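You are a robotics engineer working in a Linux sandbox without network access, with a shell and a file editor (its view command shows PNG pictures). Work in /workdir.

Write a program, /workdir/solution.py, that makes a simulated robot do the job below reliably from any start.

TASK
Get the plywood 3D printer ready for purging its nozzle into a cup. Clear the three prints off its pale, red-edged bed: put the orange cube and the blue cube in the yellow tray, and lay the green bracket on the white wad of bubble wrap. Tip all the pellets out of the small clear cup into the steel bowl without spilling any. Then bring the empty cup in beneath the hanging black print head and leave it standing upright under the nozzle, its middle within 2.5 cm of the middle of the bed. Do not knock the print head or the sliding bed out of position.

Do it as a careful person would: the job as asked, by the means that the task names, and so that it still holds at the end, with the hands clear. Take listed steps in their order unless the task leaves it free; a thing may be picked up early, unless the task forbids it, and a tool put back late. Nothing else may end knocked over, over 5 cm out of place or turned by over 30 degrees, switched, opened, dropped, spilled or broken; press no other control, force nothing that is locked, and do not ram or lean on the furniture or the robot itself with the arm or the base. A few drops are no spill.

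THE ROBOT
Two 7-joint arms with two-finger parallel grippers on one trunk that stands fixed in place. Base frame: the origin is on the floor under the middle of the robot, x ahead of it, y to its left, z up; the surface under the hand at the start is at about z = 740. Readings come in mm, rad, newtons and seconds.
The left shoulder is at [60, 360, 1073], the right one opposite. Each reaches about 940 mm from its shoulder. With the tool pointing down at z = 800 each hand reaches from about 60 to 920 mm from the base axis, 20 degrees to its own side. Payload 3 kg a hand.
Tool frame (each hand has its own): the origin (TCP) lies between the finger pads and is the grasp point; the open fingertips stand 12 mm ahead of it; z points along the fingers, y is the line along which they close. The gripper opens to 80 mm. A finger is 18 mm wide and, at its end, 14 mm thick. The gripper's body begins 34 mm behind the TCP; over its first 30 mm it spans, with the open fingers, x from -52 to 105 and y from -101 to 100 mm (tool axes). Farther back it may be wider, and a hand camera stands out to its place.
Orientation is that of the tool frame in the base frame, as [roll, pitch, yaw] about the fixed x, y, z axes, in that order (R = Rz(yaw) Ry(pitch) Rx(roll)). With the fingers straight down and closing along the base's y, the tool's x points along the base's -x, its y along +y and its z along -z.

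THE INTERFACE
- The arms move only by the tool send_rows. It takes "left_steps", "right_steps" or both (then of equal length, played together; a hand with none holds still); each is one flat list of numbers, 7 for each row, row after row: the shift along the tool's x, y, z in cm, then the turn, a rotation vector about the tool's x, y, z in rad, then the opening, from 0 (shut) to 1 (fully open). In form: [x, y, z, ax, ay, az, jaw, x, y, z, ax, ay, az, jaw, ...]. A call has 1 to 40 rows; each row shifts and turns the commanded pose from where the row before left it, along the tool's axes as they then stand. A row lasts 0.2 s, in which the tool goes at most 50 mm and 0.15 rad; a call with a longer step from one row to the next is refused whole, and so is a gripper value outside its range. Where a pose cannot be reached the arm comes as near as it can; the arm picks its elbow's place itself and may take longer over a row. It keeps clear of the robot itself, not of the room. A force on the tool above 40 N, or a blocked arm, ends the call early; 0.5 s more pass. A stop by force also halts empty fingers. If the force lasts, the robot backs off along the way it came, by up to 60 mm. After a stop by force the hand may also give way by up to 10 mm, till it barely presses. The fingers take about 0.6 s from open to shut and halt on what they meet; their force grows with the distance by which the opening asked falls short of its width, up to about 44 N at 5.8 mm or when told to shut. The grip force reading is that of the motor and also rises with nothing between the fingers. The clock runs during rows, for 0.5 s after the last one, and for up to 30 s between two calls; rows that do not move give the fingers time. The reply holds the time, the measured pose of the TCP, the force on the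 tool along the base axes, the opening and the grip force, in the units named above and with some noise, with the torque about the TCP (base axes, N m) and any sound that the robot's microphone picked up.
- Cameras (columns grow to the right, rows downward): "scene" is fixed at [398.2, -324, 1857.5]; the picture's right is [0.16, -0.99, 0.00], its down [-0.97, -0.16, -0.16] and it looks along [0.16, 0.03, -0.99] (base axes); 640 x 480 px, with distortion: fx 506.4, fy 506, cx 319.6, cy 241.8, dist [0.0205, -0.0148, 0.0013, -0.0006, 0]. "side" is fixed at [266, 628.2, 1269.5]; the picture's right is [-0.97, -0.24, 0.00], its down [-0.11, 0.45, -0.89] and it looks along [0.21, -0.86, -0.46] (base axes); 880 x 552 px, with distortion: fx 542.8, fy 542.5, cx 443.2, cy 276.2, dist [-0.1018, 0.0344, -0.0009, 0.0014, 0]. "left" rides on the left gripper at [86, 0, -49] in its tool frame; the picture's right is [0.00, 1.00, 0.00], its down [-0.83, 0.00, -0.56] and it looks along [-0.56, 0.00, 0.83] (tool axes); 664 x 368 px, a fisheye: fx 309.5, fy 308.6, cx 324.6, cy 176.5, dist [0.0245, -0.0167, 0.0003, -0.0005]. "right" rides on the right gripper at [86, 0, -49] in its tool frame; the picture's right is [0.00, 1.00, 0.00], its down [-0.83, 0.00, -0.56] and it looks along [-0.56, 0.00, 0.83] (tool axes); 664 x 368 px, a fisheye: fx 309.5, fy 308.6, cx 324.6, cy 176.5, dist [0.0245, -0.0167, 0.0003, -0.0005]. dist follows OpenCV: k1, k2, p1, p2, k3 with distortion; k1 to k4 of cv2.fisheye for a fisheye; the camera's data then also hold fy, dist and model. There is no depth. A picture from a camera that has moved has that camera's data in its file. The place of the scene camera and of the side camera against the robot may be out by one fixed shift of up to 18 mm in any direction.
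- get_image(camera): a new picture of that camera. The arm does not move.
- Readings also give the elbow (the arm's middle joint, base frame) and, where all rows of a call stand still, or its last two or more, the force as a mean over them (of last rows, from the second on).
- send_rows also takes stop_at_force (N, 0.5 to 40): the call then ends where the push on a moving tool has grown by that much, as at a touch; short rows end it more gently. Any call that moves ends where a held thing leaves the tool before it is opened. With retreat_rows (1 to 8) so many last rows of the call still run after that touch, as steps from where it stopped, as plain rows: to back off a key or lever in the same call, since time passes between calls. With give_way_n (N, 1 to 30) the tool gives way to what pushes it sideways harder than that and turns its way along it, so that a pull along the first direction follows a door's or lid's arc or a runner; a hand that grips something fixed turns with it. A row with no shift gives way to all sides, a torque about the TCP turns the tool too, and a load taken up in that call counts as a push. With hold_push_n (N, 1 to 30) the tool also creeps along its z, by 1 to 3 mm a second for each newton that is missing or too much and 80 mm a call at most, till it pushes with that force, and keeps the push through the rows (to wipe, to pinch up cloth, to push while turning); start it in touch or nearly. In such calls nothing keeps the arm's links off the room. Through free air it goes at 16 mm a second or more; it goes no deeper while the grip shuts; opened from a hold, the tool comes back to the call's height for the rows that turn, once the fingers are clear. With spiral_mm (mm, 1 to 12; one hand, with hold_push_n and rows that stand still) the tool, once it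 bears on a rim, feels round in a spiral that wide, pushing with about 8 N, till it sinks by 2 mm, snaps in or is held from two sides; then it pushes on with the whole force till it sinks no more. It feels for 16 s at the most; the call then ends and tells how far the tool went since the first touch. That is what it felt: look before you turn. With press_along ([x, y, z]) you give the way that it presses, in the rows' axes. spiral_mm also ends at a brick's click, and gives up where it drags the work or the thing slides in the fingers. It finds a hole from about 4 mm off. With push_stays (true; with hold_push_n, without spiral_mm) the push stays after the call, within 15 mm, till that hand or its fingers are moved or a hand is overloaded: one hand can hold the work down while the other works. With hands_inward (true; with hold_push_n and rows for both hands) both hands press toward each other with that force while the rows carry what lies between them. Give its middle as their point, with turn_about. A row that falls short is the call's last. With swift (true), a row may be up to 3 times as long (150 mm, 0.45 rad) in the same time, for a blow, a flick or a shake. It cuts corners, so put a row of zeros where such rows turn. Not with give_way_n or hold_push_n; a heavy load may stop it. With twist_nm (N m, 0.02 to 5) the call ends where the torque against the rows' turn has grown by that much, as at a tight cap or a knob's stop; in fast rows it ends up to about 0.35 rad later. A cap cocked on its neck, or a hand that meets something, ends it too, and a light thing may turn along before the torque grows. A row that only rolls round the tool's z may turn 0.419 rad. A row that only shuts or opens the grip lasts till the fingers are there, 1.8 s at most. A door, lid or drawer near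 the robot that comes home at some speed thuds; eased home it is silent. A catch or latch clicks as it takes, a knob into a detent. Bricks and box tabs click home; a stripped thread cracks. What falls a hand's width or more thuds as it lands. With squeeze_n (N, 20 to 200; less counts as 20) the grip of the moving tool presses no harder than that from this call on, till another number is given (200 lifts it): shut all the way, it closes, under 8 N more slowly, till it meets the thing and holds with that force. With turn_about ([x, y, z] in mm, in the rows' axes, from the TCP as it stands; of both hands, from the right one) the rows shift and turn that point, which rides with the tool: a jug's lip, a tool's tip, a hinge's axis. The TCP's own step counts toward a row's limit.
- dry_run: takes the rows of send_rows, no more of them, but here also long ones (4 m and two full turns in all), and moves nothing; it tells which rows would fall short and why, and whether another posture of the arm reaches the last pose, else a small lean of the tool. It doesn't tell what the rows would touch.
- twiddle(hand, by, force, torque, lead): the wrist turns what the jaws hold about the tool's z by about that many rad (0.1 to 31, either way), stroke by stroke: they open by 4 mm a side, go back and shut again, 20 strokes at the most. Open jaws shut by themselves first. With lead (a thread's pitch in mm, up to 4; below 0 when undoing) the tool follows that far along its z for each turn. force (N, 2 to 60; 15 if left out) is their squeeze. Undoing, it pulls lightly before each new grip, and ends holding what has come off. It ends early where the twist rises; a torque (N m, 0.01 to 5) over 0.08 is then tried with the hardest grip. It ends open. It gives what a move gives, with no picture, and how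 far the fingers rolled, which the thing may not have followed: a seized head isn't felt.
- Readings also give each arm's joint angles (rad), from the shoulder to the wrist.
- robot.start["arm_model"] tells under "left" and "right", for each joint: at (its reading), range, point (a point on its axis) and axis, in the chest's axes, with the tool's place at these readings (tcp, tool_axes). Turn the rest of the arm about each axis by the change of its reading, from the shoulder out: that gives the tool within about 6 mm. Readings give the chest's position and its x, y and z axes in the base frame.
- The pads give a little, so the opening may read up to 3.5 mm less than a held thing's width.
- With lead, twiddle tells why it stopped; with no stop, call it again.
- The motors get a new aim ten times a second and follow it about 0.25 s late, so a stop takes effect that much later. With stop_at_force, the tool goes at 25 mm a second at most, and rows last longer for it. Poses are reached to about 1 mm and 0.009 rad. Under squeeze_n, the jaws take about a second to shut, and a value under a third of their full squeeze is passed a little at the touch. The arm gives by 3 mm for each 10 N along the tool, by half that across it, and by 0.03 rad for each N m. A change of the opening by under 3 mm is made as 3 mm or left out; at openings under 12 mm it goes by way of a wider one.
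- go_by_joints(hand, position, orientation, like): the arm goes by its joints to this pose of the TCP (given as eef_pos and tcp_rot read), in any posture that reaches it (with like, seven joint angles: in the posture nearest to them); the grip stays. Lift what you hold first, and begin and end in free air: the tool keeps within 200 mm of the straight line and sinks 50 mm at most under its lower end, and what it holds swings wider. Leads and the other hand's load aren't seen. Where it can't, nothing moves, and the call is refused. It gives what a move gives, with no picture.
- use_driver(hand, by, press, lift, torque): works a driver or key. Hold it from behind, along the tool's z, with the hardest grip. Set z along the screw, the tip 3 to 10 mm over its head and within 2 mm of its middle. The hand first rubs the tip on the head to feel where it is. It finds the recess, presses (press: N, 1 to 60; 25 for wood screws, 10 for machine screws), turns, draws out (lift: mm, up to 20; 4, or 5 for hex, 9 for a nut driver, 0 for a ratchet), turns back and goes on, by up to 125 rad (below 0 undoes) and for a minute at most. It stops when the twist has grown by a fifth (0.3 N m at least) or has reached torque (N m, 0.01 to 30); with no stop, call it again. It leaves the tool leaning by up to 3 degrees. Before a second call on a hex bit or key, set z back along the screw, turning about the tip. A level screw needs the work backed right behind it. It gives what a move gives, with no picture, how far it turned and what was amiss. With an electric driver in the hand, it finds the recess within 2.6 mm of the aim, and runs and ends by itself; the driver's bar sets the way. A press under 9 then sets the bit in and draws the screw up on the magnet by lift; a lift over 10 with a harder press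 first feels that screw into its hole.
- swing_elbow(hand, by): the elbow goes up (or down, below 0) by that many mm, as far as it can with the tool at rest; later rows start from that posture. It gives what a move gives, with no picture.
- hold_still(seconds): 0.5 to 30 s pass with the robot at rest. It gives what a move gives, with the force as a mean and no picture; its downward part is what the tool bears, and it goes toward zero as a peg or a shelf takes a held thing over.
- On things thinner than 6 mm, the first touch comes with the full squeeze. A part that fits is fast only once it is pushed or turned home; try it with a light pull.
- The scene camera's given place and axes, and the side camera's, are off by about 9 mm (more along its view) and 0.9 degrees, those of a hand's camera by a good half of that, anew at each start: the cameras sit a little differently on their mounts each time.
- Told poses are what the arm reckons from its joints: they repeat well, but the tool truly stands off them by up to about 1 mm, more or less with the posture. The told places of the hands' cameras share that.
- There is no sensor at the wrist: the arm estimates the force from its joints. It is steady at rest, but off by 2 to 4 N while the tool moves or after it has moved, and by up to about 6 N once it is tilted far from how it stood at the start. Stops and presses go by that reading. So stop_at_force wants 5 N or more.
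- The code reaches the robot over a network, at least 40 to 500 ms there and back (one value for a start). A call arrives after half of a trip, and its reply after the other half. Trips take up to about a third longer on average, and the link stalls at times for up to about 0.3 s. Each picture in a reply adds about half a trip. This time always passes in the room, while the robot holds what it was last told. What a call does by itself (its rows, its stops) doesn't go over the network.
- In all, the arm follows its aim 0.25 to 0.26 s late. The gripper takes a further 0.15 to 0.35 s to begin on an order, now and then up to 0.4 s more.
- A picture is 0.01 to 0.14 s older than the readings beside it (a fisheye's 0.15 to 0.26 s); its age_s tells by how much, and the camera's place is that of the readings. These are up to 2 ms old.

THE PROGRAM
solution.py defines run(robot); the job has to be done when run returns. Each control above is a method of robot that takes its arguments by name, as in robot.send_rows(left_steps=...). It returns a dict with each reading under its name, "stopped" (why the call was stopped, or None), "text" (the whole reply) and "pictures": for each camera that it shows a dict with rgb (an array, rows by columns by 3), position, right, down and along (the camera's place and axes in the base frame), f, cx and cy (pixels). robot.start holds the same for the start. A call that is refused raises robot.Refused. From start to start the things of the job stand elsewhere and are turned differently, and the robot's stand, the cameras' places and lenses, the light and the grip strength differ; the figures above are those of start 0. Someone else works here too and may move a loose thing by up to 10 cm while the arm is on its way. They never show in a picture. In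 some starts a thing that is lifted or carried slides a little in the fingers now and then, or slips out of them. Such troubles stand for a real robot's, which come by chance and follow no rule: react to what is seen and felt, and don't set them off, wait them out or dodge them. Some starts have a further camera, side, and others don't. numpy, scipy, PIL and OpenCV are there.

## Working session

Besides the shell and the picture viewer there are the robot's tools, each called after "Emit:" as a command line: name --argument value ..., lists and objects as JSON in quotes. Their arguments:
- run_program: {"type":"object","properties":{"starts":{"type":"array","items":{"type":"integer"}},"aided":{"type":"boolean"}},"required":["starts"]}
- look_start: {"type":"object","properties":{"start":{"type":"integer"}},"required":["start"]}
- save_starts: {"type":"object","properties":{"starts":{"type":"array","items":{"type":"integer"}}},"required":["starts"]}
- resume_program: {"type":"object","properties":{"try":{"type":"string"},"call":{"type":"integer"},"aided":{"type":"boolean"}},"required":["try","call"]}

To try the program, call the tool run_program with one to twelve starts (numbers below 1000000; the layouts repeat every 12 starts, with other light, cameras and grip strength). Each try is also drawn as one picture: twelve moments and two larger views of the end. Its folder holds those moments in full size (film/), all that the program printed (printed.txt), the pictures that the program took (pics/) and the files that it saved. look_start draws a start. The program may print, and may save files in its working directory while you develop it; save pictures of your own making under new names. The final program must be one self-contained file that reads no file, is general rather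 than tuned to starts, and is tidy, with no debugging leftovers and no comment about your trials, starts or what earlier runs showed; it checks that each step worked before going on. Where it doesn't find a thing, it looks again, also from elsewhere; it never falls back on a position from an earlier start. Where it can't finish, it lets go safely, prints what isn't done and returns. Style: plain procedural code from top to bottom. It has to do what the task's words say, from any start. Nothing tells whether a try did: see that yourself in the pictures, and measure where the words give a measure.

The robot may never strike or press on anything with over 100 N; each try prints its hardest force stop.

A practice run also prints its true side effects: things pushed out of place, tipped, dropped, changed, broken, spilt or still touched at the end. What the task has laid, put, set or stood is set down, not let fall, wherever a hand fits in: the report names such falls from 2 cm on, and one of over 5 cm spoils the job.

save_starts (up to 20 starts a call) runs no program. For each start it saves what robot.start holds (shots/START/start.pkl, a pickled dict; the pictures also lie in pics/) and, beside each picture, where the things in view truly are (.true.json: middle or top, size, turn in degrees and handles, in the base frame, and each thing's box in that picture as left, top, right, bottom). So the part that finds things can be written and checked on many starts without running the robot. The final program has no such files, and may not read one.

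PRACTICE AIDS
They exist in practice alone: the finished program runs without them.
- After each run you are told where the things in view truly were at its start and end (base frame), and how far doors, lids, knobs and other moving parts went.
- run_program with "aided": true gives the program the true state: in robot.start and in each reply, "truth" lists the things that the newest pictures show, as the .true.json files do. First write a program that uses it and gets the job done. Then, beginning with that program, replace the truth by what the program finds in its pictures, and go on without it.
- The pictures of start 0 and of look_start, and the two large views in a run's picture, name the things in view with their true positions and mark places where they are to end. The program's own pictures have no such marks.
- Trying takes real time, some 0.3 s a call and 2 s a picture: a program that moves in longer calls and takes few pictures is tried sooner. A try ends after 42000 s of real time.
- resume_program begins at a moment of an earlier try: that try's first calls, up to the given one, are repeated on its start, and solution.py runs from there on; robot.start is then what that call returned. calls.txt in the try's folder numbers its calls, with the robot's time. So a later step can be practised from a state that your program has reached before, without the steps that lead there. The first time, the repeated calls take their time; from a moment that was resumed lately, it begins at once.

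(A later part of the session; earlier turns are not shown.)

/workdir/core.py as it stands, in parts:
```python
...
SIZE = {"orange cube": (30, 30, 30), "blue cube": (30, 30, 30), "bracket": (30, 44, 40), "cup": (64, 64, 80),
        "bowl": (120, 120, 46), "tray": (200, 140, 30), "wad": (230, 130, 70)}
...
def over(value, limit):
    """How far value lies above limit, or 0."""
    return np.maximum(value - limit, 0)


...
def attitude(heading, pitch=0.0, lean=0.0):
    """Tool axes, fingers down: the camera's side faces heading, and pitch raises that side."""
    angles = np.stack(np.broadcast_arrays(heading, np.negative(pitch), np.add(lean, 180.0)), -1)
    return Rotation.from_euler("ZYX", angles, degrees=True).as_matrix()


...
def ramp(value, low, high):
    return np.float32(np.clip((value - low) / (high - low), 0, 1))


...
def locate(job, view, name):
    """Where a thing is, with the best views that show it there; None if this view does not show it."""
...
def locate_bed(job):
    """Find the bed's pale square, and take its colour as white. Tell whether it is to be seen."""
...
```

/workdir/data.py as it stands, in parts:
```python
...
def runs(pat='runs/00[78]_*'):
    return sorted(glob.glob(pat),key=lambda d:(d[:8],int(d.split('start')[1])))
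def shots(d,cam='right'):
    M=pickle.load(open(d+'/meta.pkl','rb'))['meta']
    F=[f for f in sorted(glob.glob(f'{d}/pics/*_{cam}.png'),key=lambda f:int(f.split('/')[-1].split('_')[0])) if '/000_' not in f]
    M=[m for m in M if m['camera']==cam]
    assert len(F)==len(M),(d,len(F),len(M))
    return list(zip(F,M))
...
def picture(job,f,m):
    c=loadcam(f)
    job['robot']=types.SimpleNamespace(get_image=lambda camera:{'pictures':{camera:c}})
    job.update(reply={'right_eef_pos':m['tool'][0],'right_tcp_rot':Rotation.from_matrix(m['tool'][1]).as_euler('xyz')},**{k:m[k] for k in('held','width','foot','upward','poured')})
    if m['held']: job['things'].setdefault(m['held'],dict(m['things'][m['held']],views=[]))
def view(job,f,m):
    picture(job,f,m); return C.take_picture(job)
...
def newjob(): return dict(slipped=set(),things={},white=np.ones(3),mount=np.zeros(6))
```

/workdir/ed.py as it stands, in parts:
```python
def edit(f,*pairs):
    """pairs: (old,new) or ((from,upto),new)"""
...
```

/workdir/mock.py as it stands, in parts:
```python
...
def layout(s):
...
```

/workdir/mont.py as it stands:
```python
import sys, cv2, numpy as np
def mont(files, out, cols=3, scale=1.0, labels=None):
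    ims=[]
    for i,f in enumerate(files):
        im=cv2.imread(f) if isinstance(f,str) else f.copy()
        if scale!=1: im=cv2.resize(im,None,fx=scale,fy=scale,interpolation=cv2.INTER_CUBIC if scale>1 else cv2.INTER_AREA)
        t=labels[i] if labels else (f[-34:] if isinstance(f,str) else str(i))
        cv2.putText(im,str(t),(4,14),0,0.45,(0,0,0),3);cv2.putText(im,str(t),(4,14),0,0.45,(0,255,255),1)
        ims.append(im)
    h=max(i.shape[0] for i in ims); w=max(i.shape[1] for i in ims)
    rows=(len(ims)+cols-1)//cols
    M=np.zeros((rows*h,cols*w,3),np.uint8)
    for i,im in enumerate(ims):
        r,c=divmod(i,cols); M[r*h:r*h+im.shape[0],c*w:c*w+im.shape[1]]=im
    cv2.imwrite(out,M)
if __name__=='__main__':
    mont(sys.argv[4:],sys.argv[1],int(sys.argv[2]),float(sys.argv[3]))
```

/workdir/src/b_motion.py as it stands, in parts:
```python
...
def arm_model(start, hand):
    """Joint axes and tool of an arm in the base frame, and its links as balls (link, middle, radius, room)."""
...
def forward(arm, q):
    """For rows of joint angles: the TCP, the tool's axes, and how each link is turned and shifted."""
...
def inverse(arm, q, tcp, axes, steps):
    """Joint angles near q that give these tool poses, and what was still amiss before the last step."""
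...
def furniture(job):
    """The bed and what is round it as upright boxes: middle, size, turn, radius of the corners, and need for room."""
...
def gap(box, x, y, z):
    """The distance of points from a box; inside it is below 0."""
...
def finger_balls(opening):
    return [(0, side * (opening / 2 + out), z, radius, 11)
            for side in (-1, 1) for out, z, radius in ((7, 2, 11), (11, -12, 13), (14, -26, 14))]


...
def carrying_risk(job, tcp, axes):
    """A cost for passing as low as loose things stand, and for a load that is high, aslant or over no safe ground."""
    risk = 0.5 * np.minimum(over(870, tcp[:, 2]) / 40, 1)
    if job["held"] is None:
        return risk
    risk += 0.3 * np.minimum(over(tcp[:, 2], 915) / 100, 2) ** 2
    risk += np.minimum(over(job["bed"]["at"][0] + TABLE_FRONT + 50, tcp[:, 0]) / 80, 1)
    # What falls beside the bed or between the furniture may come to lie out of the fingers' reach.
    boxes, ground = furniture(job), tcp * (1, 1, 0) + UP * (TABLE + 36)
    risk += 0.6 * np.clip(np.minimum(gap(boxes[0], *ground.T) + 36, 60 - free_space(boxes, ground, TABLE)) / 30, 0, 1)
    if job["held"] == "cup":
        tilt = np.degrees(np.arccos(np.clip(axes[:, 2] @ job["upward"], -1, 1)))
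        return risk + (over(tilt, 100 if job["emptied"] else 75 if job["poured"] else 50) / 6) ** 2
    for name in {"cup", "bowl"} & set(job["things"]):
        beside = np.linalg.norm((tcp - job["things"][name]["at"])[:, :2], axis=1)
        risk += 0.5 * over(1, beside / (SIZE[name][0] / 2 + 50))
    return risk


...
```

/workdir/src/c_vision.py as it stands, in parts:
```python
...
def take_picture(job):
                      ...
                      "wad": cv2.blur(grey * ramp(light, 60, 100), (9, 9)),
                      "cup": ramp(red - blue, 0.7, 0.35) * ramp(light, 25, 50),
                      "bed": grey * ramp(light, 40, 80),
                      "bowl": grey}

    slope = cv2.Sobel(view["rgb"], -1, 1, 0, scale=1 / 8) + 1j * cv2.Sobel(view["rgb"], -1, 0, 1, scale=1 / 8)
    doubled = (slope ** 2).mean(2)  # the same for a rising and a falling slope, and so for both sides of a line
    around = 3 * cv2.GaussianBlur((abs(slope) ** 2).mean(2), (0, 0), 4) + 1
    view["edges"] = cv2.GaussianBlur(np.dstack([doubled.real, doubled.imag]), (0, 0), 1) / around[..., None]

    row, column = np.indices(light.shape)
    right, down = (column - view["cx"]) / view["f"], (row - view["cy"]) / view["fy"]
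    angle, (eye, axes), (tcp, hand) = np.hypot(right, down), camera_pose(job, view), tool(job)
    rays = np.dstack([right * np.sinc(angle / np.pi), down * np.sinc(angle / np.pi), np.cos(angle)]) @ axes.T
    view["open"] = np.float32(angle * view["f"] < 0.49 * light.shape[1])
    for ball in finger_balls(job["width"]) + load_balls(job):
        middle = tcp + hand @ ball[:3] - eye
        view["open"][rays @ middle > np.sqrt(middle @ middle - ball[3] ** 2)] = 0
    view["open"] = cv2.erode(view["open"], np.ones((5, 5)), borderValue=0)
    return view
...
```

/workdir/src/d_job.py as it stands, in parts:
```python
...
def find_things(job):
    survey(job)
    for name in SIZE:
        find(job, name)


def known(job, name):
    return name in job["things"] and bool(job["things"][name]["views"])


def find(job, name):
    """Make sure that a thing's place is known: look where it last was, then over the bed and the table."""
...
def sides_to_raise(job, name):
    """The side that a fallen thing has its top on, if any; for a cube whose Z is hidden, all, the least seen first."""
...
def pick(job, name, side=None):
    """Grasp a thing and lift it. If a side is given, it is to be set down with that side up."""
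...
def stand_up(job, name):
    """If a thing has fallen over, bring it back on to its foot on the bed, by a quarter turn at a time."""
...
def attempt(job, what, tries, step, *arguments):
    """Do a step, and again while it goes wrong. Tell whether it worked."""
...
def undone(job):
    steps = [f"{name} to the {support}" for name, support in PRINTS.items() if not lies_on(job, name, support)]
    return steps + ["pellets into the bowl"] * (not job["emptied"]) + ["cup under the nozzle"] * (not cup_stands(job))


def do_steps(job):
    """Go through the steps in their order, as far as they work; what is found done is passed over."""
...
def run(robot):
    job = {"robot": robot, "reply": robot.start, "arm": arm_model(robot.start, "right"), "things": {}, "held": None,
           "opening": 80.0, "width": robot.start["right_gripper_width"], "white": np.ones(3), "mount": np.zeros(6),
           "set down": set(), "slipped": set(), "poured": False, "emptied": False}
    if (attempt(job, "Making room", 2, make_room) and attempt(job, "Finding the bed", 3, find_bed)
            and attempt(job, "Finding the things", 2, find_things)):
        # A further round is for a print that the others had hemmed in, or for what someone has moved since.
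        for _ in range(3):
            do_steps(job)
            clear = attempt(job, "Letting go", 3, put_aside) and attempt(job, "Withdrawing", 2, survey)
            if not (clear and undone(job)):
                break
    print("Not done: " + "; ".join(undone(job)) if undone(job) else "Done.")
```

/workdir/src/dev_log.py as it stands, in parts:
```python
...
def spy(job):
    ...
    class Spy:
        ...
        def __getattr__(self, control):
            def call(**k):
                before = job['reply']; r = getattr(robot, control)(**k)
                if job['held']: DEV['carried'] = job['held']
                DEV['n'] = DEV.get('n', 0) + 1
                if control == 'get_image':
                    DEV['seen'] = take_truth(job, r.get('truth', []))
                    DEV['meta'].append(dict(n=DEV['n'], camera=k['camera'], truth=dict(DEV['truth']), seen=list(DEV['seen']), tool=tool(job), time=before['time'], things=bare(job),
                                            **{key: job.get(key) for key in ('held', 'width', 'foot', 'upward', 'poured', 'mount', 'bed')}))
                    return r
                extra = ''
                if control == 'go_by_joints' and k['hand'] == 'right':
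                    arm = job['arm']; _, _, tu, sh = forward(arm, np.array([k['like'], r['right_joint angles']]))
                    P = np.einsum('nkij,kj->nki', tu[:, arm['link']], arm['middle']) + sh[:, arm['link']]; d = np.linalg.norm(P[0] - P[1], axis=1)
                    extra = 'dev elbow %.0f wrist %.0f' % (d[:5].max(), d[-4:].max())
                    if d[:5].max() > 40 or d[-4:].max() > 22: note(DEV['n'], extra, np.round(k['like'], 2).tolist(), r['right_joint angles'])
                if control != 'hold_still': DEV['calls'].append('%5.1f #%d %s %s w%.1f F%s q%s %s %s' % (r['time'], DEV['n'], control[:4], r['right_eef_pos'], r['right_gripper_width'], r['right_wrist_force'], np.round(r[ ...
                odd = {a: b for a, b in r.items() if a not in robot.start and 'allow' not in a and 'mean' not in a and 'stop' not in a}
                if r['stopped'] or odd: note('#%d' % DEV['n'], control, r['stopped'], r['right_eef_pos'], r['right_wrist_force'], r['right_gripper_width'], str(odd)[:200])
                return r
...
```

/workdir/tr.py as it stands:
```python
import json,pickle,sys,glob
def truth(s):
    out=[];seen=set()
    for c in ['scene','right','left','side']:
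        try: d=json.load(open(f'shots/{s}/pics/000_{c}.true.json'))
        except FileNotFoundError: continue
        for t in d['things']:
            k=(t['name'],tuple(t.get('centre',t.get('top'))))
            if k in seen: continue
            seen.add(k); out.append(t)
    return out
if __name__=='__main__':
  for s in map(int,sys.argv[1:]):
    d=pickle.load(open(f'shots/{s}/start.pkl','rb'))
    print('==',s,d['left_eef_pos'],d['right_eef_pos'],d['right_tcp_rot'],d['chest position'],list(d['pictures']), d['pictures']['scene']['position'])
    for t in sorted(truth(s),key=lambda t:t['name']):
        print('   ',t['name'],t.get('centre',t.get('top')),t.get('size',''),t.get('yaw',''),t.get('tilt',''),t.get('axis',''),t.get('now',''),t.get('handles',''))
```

```bash
cd /workdir && (python3 mock.py 0 5 > tmp/m0.txt 2>&1 & python3 mock.py 6 11 > tmp/m1.txt 2>&1; wait); cut -c1-420 tmp/m0.txt tmp/m1.txt
```

```text
== 0 Done.
  calls 126 sim 214 cpu 10 g312,37,0,19 s343,-1 g346,40,-7,19 s0,-12 g92,-18,-2,19 s35,2 g54,-48,0,64 p261,0 s152,0 
    []
== 1 Done.
  calls 135 sim 223 cpu 11 g77,8,1,19 s175,1 g318,11,-0,21 s340,1 g0,53,4,22 s137,-3 g19,-48,0,64 p280,0 s140,0 
    [':rows:desk 0.50']
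== 2 Done.
  calls 142 sim 230 cpu 13 g343,35,1,21 s340,2 g282,42,1,19 s1,-14 g1,55,4,19 s212,0 g83,-48,0,64 p280,0 s146,0 
    []
== 3 Done.
  calls 135 sim 226 cpu 12 g175,-30,0,21 s294,1 g151,-16,0,20 s177,0 g359,43,1,21 s205,1 g43,-49,0,64 p257,0 s144,0 
    [':rows:desk 0.03']
== 4 Done.
  calls 136 sim 225 cpu 13 g292,47,-1,22 s352,-3 g323,24,4,22 s0,-2 g55,30,-8,20 s205,-1 g52,-48,0,64 p263,1 s138,0 
    []
== 5 Done.
  calls 129 sim 211 cpu 14 g178,-30,5,25 s277,2 g352,36,-4,26 s50,-5 g296,26,1,20 s188,2 g58,-48,0,64 p272,1 s147,0 
    [':rows:desk 0.52']
== 6 Done.
  calls 145 sim 235 cpu 14 g12,39,0,19 s135,-2 g140,-26,2,20 s178,1 g103,-26,0,19 s9,-2 g317,-48,0,64 p329,5 s149,0 
    [':rows:desk 0.19', 'grasp1:rows:wire1 0.38', 'grasp1:rows:wire1 0.45', 'grasp1:rows:wire1 0.39', 'pour4:go:thing8 0.44']
== 7 Done.
  calls 146 sim 231 cpu 18 g177,-28,3,22 s279,-1 g326,40,4,19 s15,-10 g31,61,5,31 s175,-3 g115,-48,0,64 p257,1!0.2 s150,0 
    [':rows:desk 0.44']
== 8 Done.
  calls 133 sim 226 cpu 12 g352,40,-1,22 s11,-1 g5,35,-7,22 s19,-4 g284,26,-0,20 s187,1 g40,-49,0,64 p249,0 s136,0 
    []
== 9 Done.
  calls 132 sim 217 cpu 11 g91,-11,-1,23 s246,2 g219,-30,0,26 s212,0 g213,-24,-0,20 s7,-1 g356,-47,0,64 p231,15 s145,0 
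    ['pour4:go:carton 0.50', 'pour4:go:carton 0.50']
== 10 Done.
  calls 135 sim 220 cpu 12 g33,30,-4,24 s137,-2 g284,8,0,19 s252,-0 g54,26,0,19 s187,2 g72,-46,0,64 p265,5 s152,0 
    []
== 11 Done.
  calls 127 sim 211 cpu 11 g160,-23,1,19 s300,0 g299,38,2,23 s6,-4 g267,38,1,19 s200,0 g40,-48,0,64 p254,0!0.3 s140,0 
    []
```

```bash
cd /workdir && cat > u2.py <<'E'
"""clearance from the desk during make_room, by ball"""
import glob,pickle,numpy as np,core as C,types
from mock import layout
from scipy.spatial.transform import Rotation as Ro
for s in range(40):
    st=pickle.load(open(f'shots/{s}/start.pkl','rb')); bed,W=layout(s%12); arm=C.arm_model(st,'right'); q=np.array([st['right_joint angles']]); Q=[q[0]]
    tcp,ax=C.forward(arm,q)[:2]; tcp=tcp[0]; inward=C.over(-300,tcp[1]); goal=np.array([np.clip(tcp[0]+inward/4,410,max(tcp[0],510)),tcp[1]+inward,tcp[2]])
    for p in np.linspace(tcp,goal,12)[1:]: q=C.inverse(arm,q,p,ax,3)[0]; Q.append(q[0])
    Q=np.r_[Q,np.linspace(q[0],C.inverse(arm,q,np.array([420,-260,1120]),C.attitude(180),8)[0][0],6)]
    box=C.furniture(dict(bed=dict(at=bed,turn=0.)))[18]; tcp,ax,tu,sh=C.forward(arm,Q); X=np.einsum('nkij,kj->nki',tu[:,arm['link']],arm['middle'])+sh[:,arm['link']]
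    g=C.gap(box,*X.transpose(2,0,1))-arm['radius']; H=np.array(C.HAND+C.finger_balls(80)); h=C.gap(box,*(ax@H[:,:3].T+tcp[...,None]).transpose(1,0,2))-H[:,3]
    if min(g.min(),h.min())<22: print(s,'root %.0f'%g[:,:3].min(),'links %.0f'%g[:,3:].min(),'hand',h.min(1)[:5].round(),tcp[0].round(),bed)
E
python3 u2.py; python3 mont.py tmp/m.png 2 1 runs/019_start42/pics/265_right.png runs/019_start42/pics/277_right.png
```

```text
2 root 44 links 53 hand [19. 21. 26. 32. 40.] [ 343. -410. 1161.] [ 745. -405.  812.]
3 root 102 links 112 hand [ 1. 14. 27. 41. 54.] [ 344. -442. 1102.] [ 745. -455.  812.]
4 root 52 links 68 hand [19. 19. 27. 40. 53.] [ 475. -513. 1153.] [ 745. -405.  812.]
6 root 41 links 55 hand [ 4. 12. 21. 30. 39.] [ 425. -401. 1136.] [ 745. -405.  812.]
12 root 94 links 104 hand [ 6. 19. 31. 43. 56.] [ 354. -433. 1080.] [ 795. -455.  812.]
13 root 113 links 111 hand [ 0. 13. 17. 23. 35.] [ 400. -528. 1121.] [ 695. -455.  812.]
17 root 42 links 51 hand [ 5.  9. 15. 23. 32.] [ 355. -410. 1146.] [ 745. -405.  812.]
19 root 39 links 35 hand [11. 18. 25. 33. 41.] [ 292. -386. 1144.] [ 745. -405.  812.]
24 root 94 links 104 hand [ 9. 21. 33. 45. 57.] [ 359. -429. 1063.] [ 795. -455.  812.]
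27 root 105 links 117 hand [-2. 10. 23. 37. 50.] [ 297. -446. 1134.] [ 745. -455.  812.]
28 root 25 links 15 hand [15. 22. 29. 37. 44.] [ 308. -374. 1079.] [ 745. -405.  812.]
30 root 24 links 14 hand [13. 21. 28. 36. 43.] [ 308. -375. 1073.] [ 745. -405.  812.]
31 root 33 links 28 hand [17. 24. 31. 38. 46.] [ 312. -372. 1063.] [ 745. -405.  812.]
34 root 31 links 24 hand [22. 28. 35. 42. 49.] [ 317. -368. 1077.] [ 745. -405.  812.]
39 root 70 links 59 hand [11. 24. 36. 48. 61.] [ 291. -427. 1094.] [ 745. -455.  812.]
```

View /workdir/tmp/m.png

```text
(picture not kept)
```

```bash
cd /workdir && cat > u3.py <<'E'
"""fits of true and false cups once it has slipped, with and without the red edge masked"""
import os; os.environ['OMP_NUM_THREADS']=os.environ['OPENBLAS_NUM_THREADS']='1'
from data import *; import sys,cv2
from multiprocessing import Pool
cv2.setNumThreads(1)
def one(d):
    M=pickle.load(open(d+'/meta.pkl','rb')); S=shots(d); job=newjob(); picture(job,*S[0]); C.locate_bed(job); job.update(mount=M['mount'],bed=M['bed']); R=[]
    for f,m in S[:70]:
        if m['held']=='cup' or 'cup' not in m['truth']: continue
        job['things']={n:dict(t,views=[]) for n,t in m['things'].items() if n!='cup'}; job['slipped']=set(); v=view(job,f,m); job['slipped']={'cup'}; t=m['truth']['cup']
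        for mask in 0,1:
            if mask:
                r,g,b=np.log(v['rgb']+5).transpose(2,0,1); v['edges']=v['edges']*cv2.erode(C.ramp(r+b-2*g,.6,.3),np.ones((9,9)))[...,None]
            job['last fit']=None; C.locate(job,v,'cup'); lf=job['last fit']
            if lf and lf[4][0]>.8: R.append((mask,np.linalg.norm(lf[0][:2]-t['centre'][:2])<15,lf[0][2]>800,round(t['tilt']/90),lf[2]==C.SIZE['cup'],lf[3][0],f,(lf[0]-job['bed']['at']).round()))
    return R
if __name__=='__main__':
    R=sum(Pool(2).map(one,runs('runs/01[46789]_*')[::-1],1),[]); pickle.dump(R,open('tmp/u3.pkl','wb'))
    for key in sorted({(r[1],r[2],r[3]*r[1],r[4],r[0]) for r in R}):
        F=[r[5] for r in R if (r[1],r[2],r[3]*r[1],r[4],r[0])==key]; print('true %d bed %d tilt %d upright %d mask %d'%key,len(F),np.percentile(F,[0,10,50,90,100]).round(2))
    for r in sorted([r for r in R if r[0] and not r[1]],key=lambda r:-r[5])[:14]: print(r[4:])
E
timeout 570 python3 u3.py
```

```text
true 0 bed 0 tilt 0 upright 0 mask 0 15 [0.55 0.55 0.57 0.61 0.63]
true 0 bed 0 tilt 0 upright 0 mask 1 24 [0.51 0.53 0.58 0.61 0.63]
true 0 bed 0 tilt 0 upright 1 mask 0 11 [0.31 0.43 0.46 0.47 0.52]
true 0 bed 0 tilt 0 upright 1 mask 1 7 [0.31 0.38 0.46 0.49 0.52]
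true 0 bed 1 tilt 0 upright 0 mask 0 8 [0.53 0.53 0.56 0.64 0.66]
true 0 bed 1 tilt 0 upright 0 mask 1 1 [0.52 0.52 0.52 0.52 0.52]
true 0 bed 1 tilt 0 upright 1 mask 0 12 [0.4  0.45 0.47 0.5  0.56]
true 0 bed 1 tilt 0 upright 1 mask 1 4 [0.34 0.36 0.41 0.41 0.42]
true 1 bed 0 tilt 0 upright 1 mask 0 66 [0.51 0.67 0.83 0.91 0.96]
true 1 bed 0 tilt 0 upright 1 mask 1 67 [0.51 0.65 0.8  0.9  0.96]
true 1 bed 0 tilt 1 upright 0 mask 0 31 [0.61 0.71 0.79 0.9  0.94]
true 1 bed 0 tilt 1 upright 0 mask 1 34 [0.69 0.71 0.79 0.89 0.94]
true 1 bed 0 tilt 1 upright 1 mask 0 5 [0.46 0.53 0.65 0.65 0.65]
true 1 bed 0 tilt 1 upright 1 mask 1 3 [0.65 0.65 0.65 0.65 0.65]
true 1 bed 1 tilt 0 upright 1 mask 0 13 [0.66 0.67 0.69 0.74 0.77]
true 1 bed 1 tilt 0 upright 1 mask 1 13 [0.66 0.67 0.68 0.74 0.77]
true 1 bed 1 tilt 2 upright 1 mask 0 20 [0.43 0.48 0.54 0.61 0.64]
true 1 bed 1 tilt 2 upright 1 mask 1 19 [0.46 0.48 0.53 0.57 0.63]
(False, np.float32(0.62865704), 'runs/014_start42/pics/009_right.png', array([-312., -162.,  -72.]))
(False, np.float32(0.613871), 'runs/014_start45/pics/172_right.png', array([-304., -167.,  -72.]))
(False, np.float32(0.6092733), 'runs/014_start38/pics/220_right.png', array([-309., -162.,  -72.]))
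(False, np.float32(0.60813826), 'runs/019_start42/pics/553_right.png', array([-310., -164.,  -72.]))
(False, np.float32(0.60336035), 'runs/014_start45/pics/312_right.png', array([-310., -161.,  -72.]))
(False, np.float32(0.59856534), 'runs/014_start46/pics/083_right.png', array([-341.,   -3.,  -72.]))
(False, np.float32(0.5930968), 'runs/014_start36/pics/211_right.png', array([-315., -144.,  -72.]))
(False, np.float32(0.59041303), 'runs/019_start42/pics/446_right.png', array([-305., -163.,  -72.]))
(False, np.float32(0.590198), 'runs/014_start37/pics/199_right.png', array([-308., -161.,  -72.]))
(False, np.float32(0.58938557), 'runs/014_start41/pics/141_right.png', array([-320., -168.,  -72.]))
(False, np.float32(0.58673567), 'runs/014_start43/pics/225_right.png', array([-310., -161.,  -72.]))
(False, np.float32(0.58655787), 'runs/014_start41/pics/223_right.png', array([-309., -164.,  -72.]))
(False, np.float32(0.5826705), 'runs/014_start46/pics/007_right.png', array([-317., -162.,  -72.]))
(False, np.float32(0.5825189), 'runs/014_start40/pics/220_right.png', array([-309., -161.,  -72.]))
```

```bash
cd /workdir && python3 - <<'E'
from ed import edit
edit('src/c_vision.py',
("""    view["edges"] = cv2.GaussianBlur(np.dstack([doubled.real, doubled.imag]), (0, 0), 1) / around[..., None]
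""","""    view["edges"] = cv2.GaussianBlur(np.dstack([doubled.real, doubled.imag]), (0, 0), 1) / around[..., None]
    if "cup" in job["slipped"]:  # a red corner of the bed is not to pass for the outline of a fallen cup
        view["edges"] *= cv2.erode(ramp(red + blue, 0.6, 0.3), np.ones((9, 9)))[..., None]
"""))
edit('src/b_motion.py',
("""100 if job["emptied"] else 75 if job["poured"] else 50""","""95 if job["poured"] else 50"""))
edit('src/d_job.py',
("""                find(job, name)
        pick(job, "cup")
""","""                find(job, name)
        if sides_to_raise(job, "cup") and not job["poured"]:
            raise RuntimeError("the cup has fallen over with the pellets in it")
        stand_up(job, "cup")
        pick(job, "cup")
"""),
("""        for _ in range(3):
            do_steps(job)
            clear = attempt(job, "Letting go", 3, put_aside) and attempt(job, "Withdrawing", 2, survey)
            if not (clear and undone(job)):
""","""        for _ in range(3):
            before = undone(job)
            do_steps(job)
            clear = attempt(job, "Letting go", 3, put_aside) and attempt(job, "Withdrawing", 2, survey)
            if not clear or undone(job) in ([], before):
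"""))
edit('src/dev_log.py',("and 'stop' not in a}","and 'stop' not in a and 'hardest' not in a}"))
E
python3 build.py log drop && python3 mock.py 1 1 | cut -c1-200
```

```text
== 1 Done.
  calls 141 sim 236 cpu 10 g74,2,-1,21 s233,2 g319,11,-0,20 s186,0 g2,55,3,25 s139,-2 g19,-48,0,64 p271,1 s136,0 
    [':rows:desk 0.50']
```

Emit:
resume_program --try "014_start42" --call 159 --aided true

```text
start 42: the program ran to its end; ended at 468 s after 112 calls; force stops 0; side effects: none; picture: runs/020_start42/film.png
truly, at the start (base frame, mm): test cube middle [778.0, -332.0, 827.0], turned -82.0 degrees; kitting tray floor top [418.0, 185.0, 743.0], turned -26.0 degrees; test cube middle [663.0, -460.0, 827.0], turned 52.0 degrees; printed bracket middle [667.0, -340.0, 832.0], turned -167.0 degrees; wad of bubble wrap middle [337.0, -434.0, 775.0], turned -98.0 degrees; pellet cup middle [331.0, -115.0, 780.0], turned -53.0 degrees; sorting bowl middle [470.0, -10.0, 763.0], turned -90.0 degrees; plywood printer bed middle [745.0, -405.0, 804.0], slid to 60.0 (shut -60.0, open 60.0); bike load selector dial middle [236.0, -541.0, 1100.0], turned to 0.0 degrees (shut 0.0, open 120.0); bike desk middle [128.0, -700.0, 1136.0], slid to -0.0 (shut 0.0, open 100.0); plywood printer power switch middle [789.0, -233.0, 1034.0], turned to -0.0 degrees (shut 0.0, open 50.0); plywood printer print head middle [726.0, -405.0, 1132.0], slid to 0.0 (shut -120.0, open 120.0); filament feed tube middle [536.0, -729.0, 1250.0]; small carton middle [471.0, -312.0, 782.0], turned -90.0 degrees; packed sleeping bag middle [885.0, 50.0, 1103.0], turned -90.0 degrees; kitting tray middle [418.0, 185.0, 755.0], turned -26.0 degrees
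truly, at the end (base frame, mm): test cube middle [420.0, 185.0, 759.0], turned 59.0 degrees; kitting tray floor top [418.0, 185.0, 743.0], turned -26.0 degrees; test cube middle [465.0, 159.0, 759.0], turned -38.0 degrees; printed bracket middle [345.0, -429.0, 828.0], turned 103.0 degrees; wad of bubble wrap middle [337.0, -434.0, 775.0], turned -98.0 degrees; pellet cup middle [742.0, -406.0, 852.0], turned -9.0 degrees; sorting bowl middle [470.0, -10.0, 763.0], turned -90.0 degrees; plywood printer bed middle [745.0, -405.0, 804.0], slid to 60.0 (shut -60.0, open 60.0); small carton middle [471.0, -312.0, 782.0], turned -90.0 degrees; plywood printer power switch middle [789.0, -233.0, 1034.0], turned to -0.0 degrees (shut 0.0, open 50.0); plywood printer print head middle [726.0, -405.0, 1132.0], slid to 0.0 (shut -120.0, open 120.0); plywood printer gantry middle [759.0, -410.0, 1130.0], slid to 240.0 (shut 0.0, open 250.0)
truly, parts that move: plywood printer bed slides from -60 (shut) to 60 (open) mm: 60 at the start, 60 to 60 on the way, 60 at the end; bike load selector dial turns from 0 (shut) to 120 (open) degrees: 0 at the start, 0 to 0 on the way, 0 at the end; bike desk slides from 0 (shut) to 100 (open) mm: -0 at the start, -0 to -0 on the way, -0 at the end; plywood printer power switch turns from 0 (shut) to 50 (open) degrees: -0 at the start, -0 to -0 on the way, -0 at the end; plywood printer print head slides from -120 (shut) to 120 (open) mm: 0 at the start, 0 to 0 on the way, 0 at the end; plywood printer gantry slides from 0 (shut) to 250 (open) mm: 240 at the start, 240 to 240 on the way, 240 at the end; plywood printer home button slides from 0 (shut) to 3 (open) mm: -0 at the start, -0 to -0 on the way, -0 at the end; bike desk clamp knob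 turns from 0 (shut) to 180 (open) degrees: 180 at the start, 180 to 180 on the way, 180 at the end
277.7 #2 send_rows None [551.4, -171.8, 892.9] [0.5, 0.4, 0.4] 79.4 {'heard': 'thud'}
289.8 MOVED cup [543.0, -178.0, 872.0] 145.0 -> [582.0, -162.0, 770.0] 110.0 88 tcp [ 420. -260. 1120.]
314.8 bed [ 746.4 -405.   812. ] 0.3 [ 5.3 -6.4 -2.6 -0.2  0.3 -0.5]
      #31 saw bracket [-401.  -27.  807.] 99  fit 0.97/1.00 err [-0. -2.  2.] -4
323.9 cup truly {'name': 'pellet cup', 'centre': [582.0, -162.0, 770.0], 'size': [64.0, 62.0, 80.0], 'yaw': 110.0, 'tilt': 88, 'foot_top_z': [724.0, 816.0]}
323.9 sides cup [[0.9, 0.3, 0.0]] [63. 82. 63.] true tilt 88
366.9 lies cup [671.0, -323.0, 842.0] 88
376.9 sides cup [[-0.8, 0.7, 0.0]] [63. 82. 63.] true tilt 88
406.4 #76 send_rows stopped in row 8 (right hand): the force on the tool changed by as much as was asked; the commanded pose now lies on the row's line, as far along as the tool got [677.1, -402.6, 877.2] [-1.1, -0.8, -0.1] 61.9 {}
417.1 lies cup [677.0, -407.0, 852.0] 0
459.9 lies cup [742.0, -406.0, 852.0] 0
Done.
cpu 32
```

Emit:
resume_program --try "014_start38" --call 166 --aided true

```text
start 38: the program ran to its end; ended at 463 s after 109 calls; force stops 0; side effects: none; picture: runs/021_start38/film.png
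truly, at the start (base frame, mm): test cube middle [726.0, -316.0, 827.0], turned -112.0 degrees; kitting tray floor top [470.0, 180.0, 743.0], turned 0.0 degrees; test cube middle [722.0, -486.0, 827.0], turned -169.0 degrees; printed bracket middle [788.0, -364.0, 832.0], turned -5.0 degrees; wad of bubble wrap middle [337.0, -434.0, 775.0], turned -98.0 degrees; pellet cup middle [460.0, -167.0, 780.0], turned -35.0 degrees; sorting bowl middle [359.0, 35.0, 763.0], turned 91.0 degrees; plywood printer bed middle [745.0, -405.0, 804.0], slid to 60.0 (shut -60.0, open 60.0); bike load selector dial middle [236.0, -541.0, 1100.0], turned to 0.0 degrees (shut 0.0, open 120.0); plywood printer power switch middle [789.0, -233.0, 1034.0], turned to -0.0 degrees (shut 0.0, open 50.0); packed sleeping bag middle [885.0, 50.0, 1103.0], turned -90.0 degrees; plywood printer print head middle [726.0, -405.0, 1132.0], slid to 0.0 (shut -120.0, open 120.0); camping carton middle [845.0, 70.0, 849.0], turned -90.0 degrees; plywood printer gantry middle [759.0, -410.0, 1130.0], slid to 240.0 (shut 0.0, open 250.0); small carton middle [471.0, -312.0, 782.0], turned -90.0 degrees; kitting tray middle [470.0, 180.0, 755.0], turned 0.0 degrees
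truly, at the end (base frame, mm): test cube middle [473.0, 174.0, 759.0], turned 8.0 degrees; kitting tray floor top [470.0, 180.0, 743.0], turned 0.0 degrees; test cube middle [418.0, 173.0, 759.0], turned 134.0 degrees; printed bracket middle [330.0, -428.0, 826.0], turned -146.0 degrees; wad of bubble wrap middle [337.0, -434.0, 775.0], turned -98.0 degrees; pellet cup middle [740.0, -406.0, 852.0], turned 70.0 degrees; sorting bowl middle [359.0, 35.0, 763.0], turned 91.0 degrees; plywood printer bed middle [745.0, -405.0, 804.0], slid to 60.0 (shut -60.0, open 60.0); small carton middle [471.0, -312.0, 782.0], turned -90.0 degrees; plywood printer power switch middle [789.0, -233.0, 1034.0], turned to -0.0 degrees (shut 0.0, open 50.0); plywood printer print head middle [726.0, -405.0, 1132.0], slid to 0.0 (shut -120.0, open 120.0); plywood printer gantry middle [759.0, -410.0, 1130.0], slid to 240.0 (shut 0.0, open 250.0)
truly, parts that move: plywood printer bed slides from -60 (shut) to 60 (open) mm: 60 at the start, 60 to 60 on the way, 60 at the end; bike load selector dial turns from 0 (shut) to 120 (open) degrees: 0 at the start, 0 to 0 on the way, 0 at the end; plywood printer power switch turns from 0 (shut) to 50 (open) degrees: -0 at the start, -0 to -0 on the way, -0 at the end; plywood printer print head slides from -120 (shut) to 120 (open) mm: 0 at the start, 0 to 0 on the way, 0 at the end; plywood printer gantry slides from 0 (shut) to 250 (open) mm: 240 at the start, 240 to 240 on the way, 240 at the end; bike desk slides from 0 (shut) to 100 (open) mm: -0 at the start, -0 to -0 on the way, -0 at the end; enclosure left door turns from 0 (shut) to 120 (open) degrees: 41 at the start, 41 to 41 on the way, 41 at the end; bike desk clamp knob turns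 from 0 (shut) to 180 (open) degrees: 180 at the start, 180 to 180 on the way, 180 at the end
280.2 #2 send_rows None [576.7, -183.6, 899.2] [-1.0, -0.1, -1.2] 80.1 {'heard': 'thud'}
292.3 MOVED cup [576.0, -198.0, 879.0] 152.0 -> [590.0, -167.0, 770.0] 153.0 88 tcp [ 420. -260. 1120.]
317.4 bed [ 744.7 -404.5  812. ] 0.2 [ -0.2   1.5 -10.1   0.3   0.1  -0.1]
328.5 cup truly {'name': 'pellet cup', 'centre': [590.0, -167.0, 770.0], 'size': [64.0, 62.0, 80.0], 'yaw': 153.0, 'tilt': 88, 'foot_top_z': [731.0, 810.0]}
328.5 sides cup [[0.4, 0.9, 0.0]] [63. 82. 63.] true tilt 88
373.7 lies cup [658.0, -462.0, 842.0] 88
373.7 sides cup [[-0.8, 0.6, 0.0]] [63. 82. 63.] true tilt 88
404.2 #74 send_rows stopped in row 8 (right hand): the force on the tool changed by as much as was asked; the commanded pose now lies on the row's line, as far along as the tool got [674.8, -424.8, 877.2] [0.8, 1.1, -0.7] 61.9 {}
414.4 lies cup [679.0, -428.0, 852.0] 0
452.2 lies cup [740.0, -406.0, 852.0] 0
Done.
cpu 24
```

Emit:
resume_program --try "014_start47" --call 145 --aided true

```text
start 47: the program ran to its end; ended at 966 s after 366 calls; force stops 0; side effects: pellet cup tipped; picture: runs/022_start47/film.png
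truly, at the start (base frame, mm): test cube middle [663.0, -473.0, 827.0], turned 67.0 degrees; kitting tray floor top [397.0, 147.0, 743.0], turned -174.0 degrees; test cube middle [676.0, -549.0, 827.0], turned 124.0 degrees; printed bracket middle [578.0, -509.0, 832.0], turned -95.0 degrees; wad of bubble wrap middle [287.0, -484.0, 775.0], turned -98.0 degrees; pellet cup middle [349.0, -216.0, 780.0], turned -105.0 degrees; sorting bowl middle [406.0, -38.0, 763.0], turned -128.0 degrees; plywood printer bed middle [695.0, -455.0, 804.0], slid to 60.0 (shut -60.0, open 60.0); bike load selector dial middle [186.0, -591.0, 1100.0], turned to 0.0 degrees (shut 0.0, open 120.0); small carton middle [421.0, -362.0, 782.0], turned -90.0 degrees; packed sleeping bag middle [835.0, 0.0, 1103.0], turned -90.0 degrees; plywood printer print head middle [676.0, -455.0, 1132.0], slid to 0.0 (shut -120.0, open 120.0); plywood printer power switch middle [739.0, -283.0, 1034.0], turned to -0.0 degrees (shut 0.0, open 50.0); plywood printer gantry middle [709.0, -460.0, 1130.0], slid to 240.0 (shut 0.0, open 250.0); ear muffs middle [485.0, -623.0, 809.0], turned -20.0 degrees; camping carton middle [795.0, 20.0, 849.0], turned -90.0 degrees
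truly, at the end (base frame, mm): test cube middle [394.0, 150.0, 759.0], turned 151.0 degrees; kitting tray floor top [397.0, 147.0, 743.0], turned -174.0 degrees; test cube middle [444.0, 129.0, 759.0], turned 116.0 degrees; printed bracket middle [284.0, -475.0, 827.0], turned -157.0 degrees; wad of bubble wrap middle [287.0, -484.0, 775.0], turned -98.0 degrees; pellet cup middle [639.0, -496.0, 842.0], turned 83.0 degrees; sorting bowl middle [406.0, -38.0, 763.0], turned -128.0 degrees; plywood printer bed middle [695.0, -455.0, 804.0], slid to 60.0 (shut -60.0, open 60.0); small carton middle [421.0, -362.0, 782.0], turned -90.0 degrees; plywood printer power switch middle [739.0, -283.0, 1034.0], turned to -0.0 degrees (shut 0.0, open 50.0); plywood printer print head middle [676.0, -455.0, 1132.0], slid to 0.0 (shut -120.0, open 120.0); plywood printer gantry middle [709.0, -460.0, 1130.0], slid to 240.0 (shut 0.0, open 250.0)
truly, parts that move: plywood printer bed slides from -60 (shut) to 60 (open) mm: 60 at the start, 60 to 60 on the way, 60 at the end; bike load selector dial turns from 0 (shut) to 120 (open) degrees: 0 at the start, 0 to 0 on the way, 0 at the end; plywood printer print head slides from -120 (shut) to 120 (open) mm: 0 at the start, 0 to 0 on the way, 0 at the end; plywood printer power switch turns from 0 (shut) to 50 (open) degrees: -0 at the start, -0 to -0 on the way, -0 at the end; plywood printer gantry slides from 0 (shut) to 250 (open) mm: 240 at the start, 240 to 240 on the way, 240 at the end; enclosure left door turns from 0 (shut) to 120 (open) degrees: 41 at the start, 41 to 41 on the way, 41 at the end; bike desk clamp knob turns from 0 (shut) to 180 (open) degrees: 180 at the start, 180 to 180 on the way, 180 at the end
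278.6 #1 send_rows stopped in row 6 (right hand): the arm was blocked (hand on something outside); the commanded pose is now the measured one [614.5, -407.1, 897.1] [1.1, -0.1, -1.5] 62.4 {'the right wrist leant on something, up to 56 N': ''}
294.4 MOVED cup [620.0, -411.0, 875.0] 10.0 -> [631.0, -408.0, 842.0] 68.0 88 tcp [ 420. -260. 1120.]
319.7 MOVED cup [631.0, -408.0, 842.0] 68.0 -> [640.0, -492.0, 842.0] 82.0 88 tcp [ 608. -436.  880.]
319.7 bed [ 688.5 -458.2  812. ] -0.4 [ 9.5  0.5 11.9  0.3 -0.1  0.2]
      #29 saw tray [-290.  593.  740.] -175  fit 0.68/1.00 err [  2. -12.   0.] -1
      #29 saw orange cube [-292.  596.  743.] -117  fit 0.85/1.00 err [  2. -12.  -1.] 2
      #29 saw blue cube [-244.  578.  743.] -64  fit 0.78/1.00 err [ 0. -9. -1.] 0
328.2 cup truly {'name': 'pellet cup', 'centre': [640.0, -492.0, 842.0], 'size': [64.0, 62.0, 80.0], 'yaw': 82.0, 'tilt': 88, 'foot_top_z': [796.0, 888.0]}
      #42 saw tray [-289.  596.  740.] -175  fit 0.58/1.00 err [ 3. -9.  0.] -1
      #42 saw orange cube [-295.  596.  743.] -26  fit 0.85/1.00 err [ -0. -12.  -1.] 3
      #42 saw blue cube [-247.  577.  743.] -64  fit 0.68/1.00 err [ -2. -11.  -1.] 0
      #45 saw orange cube [-292.  606.  734.] 61  fit 0.96/1.00 err [  2.  -2. -10.] -0
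      #45 saw blue cube [-242.  585.  735.] -154  fit 0.95/1.00 err [ 2. -2. -9.] -0
      #98 saw bowl [-286.  405.  740.] -40  fit 0.73/1.00 err [ -3. -16.   0.] 0
      #98 saw orange cube [-296.  580.  743.] 155  fit 0.87/1.00 err [ -2. -28.  -1.] 4
      #110 saw bowl [-275.  411.  740.] -56  fit 0.73/0.87 err [ 8. -9.  0.] 0
Standing the cup: the cup is nowhere to be seen.
      #114 saw bracket [-394.  -15.  807.] -161  fit 0.68/0.50 err [10.  2.  2.] -4
      #126 saw orange cube [-296.  607.  743.] -27  fit 0.90/1.00 err [-1. -1. -1.] 2
572.8 MOVED cup [640.0, -492.0, 842.0] 82.0 -> [639.0, -502.0, 842.0] 84.0 88 tcp [ 571. -455.  883.]
577.5 MOVED cup [639.0, -502.0, 842.0] 84.0 -> [639.0, -496.0, 842.0] 83.0 88 tcp [ 580. -437.  937.]
Standing the cup: the cup is nowhere to be seen.
Standing the cup: the cup is nowhere to be seen.
      #278 saw bracket [-392.  -14.  807.] -160  fit 0.86/0.39 err [12.  3.  2.] -3
      #303 saw bracket [-404.  -19.  798.] -161  fit 0.97/1.00 err [ 1. -2. -7.] -4
      #360 saw bowl [-275.  411.  740.] -18  fit 0.72/1.00 err [ 7. -9.  0.] -0
Standing the cup: the cup is nowhere to be seen.
Not done: cup
cpu 175
```

```bash
cd /workdir; for r in 020_start42 021_start38 022_start47; do echo $r; grep -h " cup \[.* 812\.\].*fit" runs/$r/log.txt | cut -c7-100 | head -34; done; ls runs/022_start47/pics | grep right.png | head -14 | tr '\n' ' '
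```

```text
020_start42
#60 saw cup [-76.  81. 812.] 49 [63. 82. 63.] fit 0.63/1.00 err [-0. -1. 16.] 0
#66 saw cup [-78.  83. 812.] 52 [63. 82. 63.] fit 0.73/1.00 err [-2.  1. 16.] -0
#82 saw cup [-68.  -5. 812.] 142  fit 0.76/1.00 err [ 1. -3.  0.] -0
#87 saw cup [-69.  -5. 812.] 145  fit 0.64/0.95 err [ 1. -3.  0.] -0
#106 saw cup [ -5.  -2. 812.] 79  fit 0.70/1.00 err [-1. -1.  0.] -0
021_start38
#56 saw cup [-86. -57. 812.] 50 [63. 82. 63.] fit 0.72/1.00 err [0. 1. 6.] -0
#64 saw cup [-89. -56. 812.] 50 [63. 82. 63.] fit 0.84/1.00 err [-2.  2.  6.] 0
#80 saw cup [-68. -24. 812.] -143  fit 0.81/1.00 err [-2. -0.  0.] -0
#87 saw cup [-68. -23. 812.] -151  fit 0.73/0.83 err [-2.  1.  0.] -0
#102 saw cup [ -5.  -0. 812.] -118  fit 0.66/1.00 err [-0.  1.  0.] -0
#109 no cup [-125.  -54.  812.] -82 [63. 82. 63.] fit 0.57/0.72 err [-120.  -52.    0.] -0
022_start47
#53 no cup [-48. -32. 812.] -99 [63. 82. 63.] fit 0.60/1.00 err [ 1.  2. 16.] -0
#160 no cup [-52. -43. 812.] 84 [63. 82. 63.] fit 0.65/0.75 err [-2.  1. 15.] 0
#282 no cup [-38.  29. 812.] -7  fit 0.52/0.70 err [11. 67. 16.] -0
#326 no cup [-51. -33. 812.] 76 [63. 82. 63.] fit 0.59/1.00 err [-2.  5. 16.] -0
187_right.png 189_right.png 197_right.png 204_right.png 210_right.png 215_right.png 220_right.png 224_right.png 227_right.png 236_right.png 243_right.png 247_right.png 251_right.png 258_right.png 
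```

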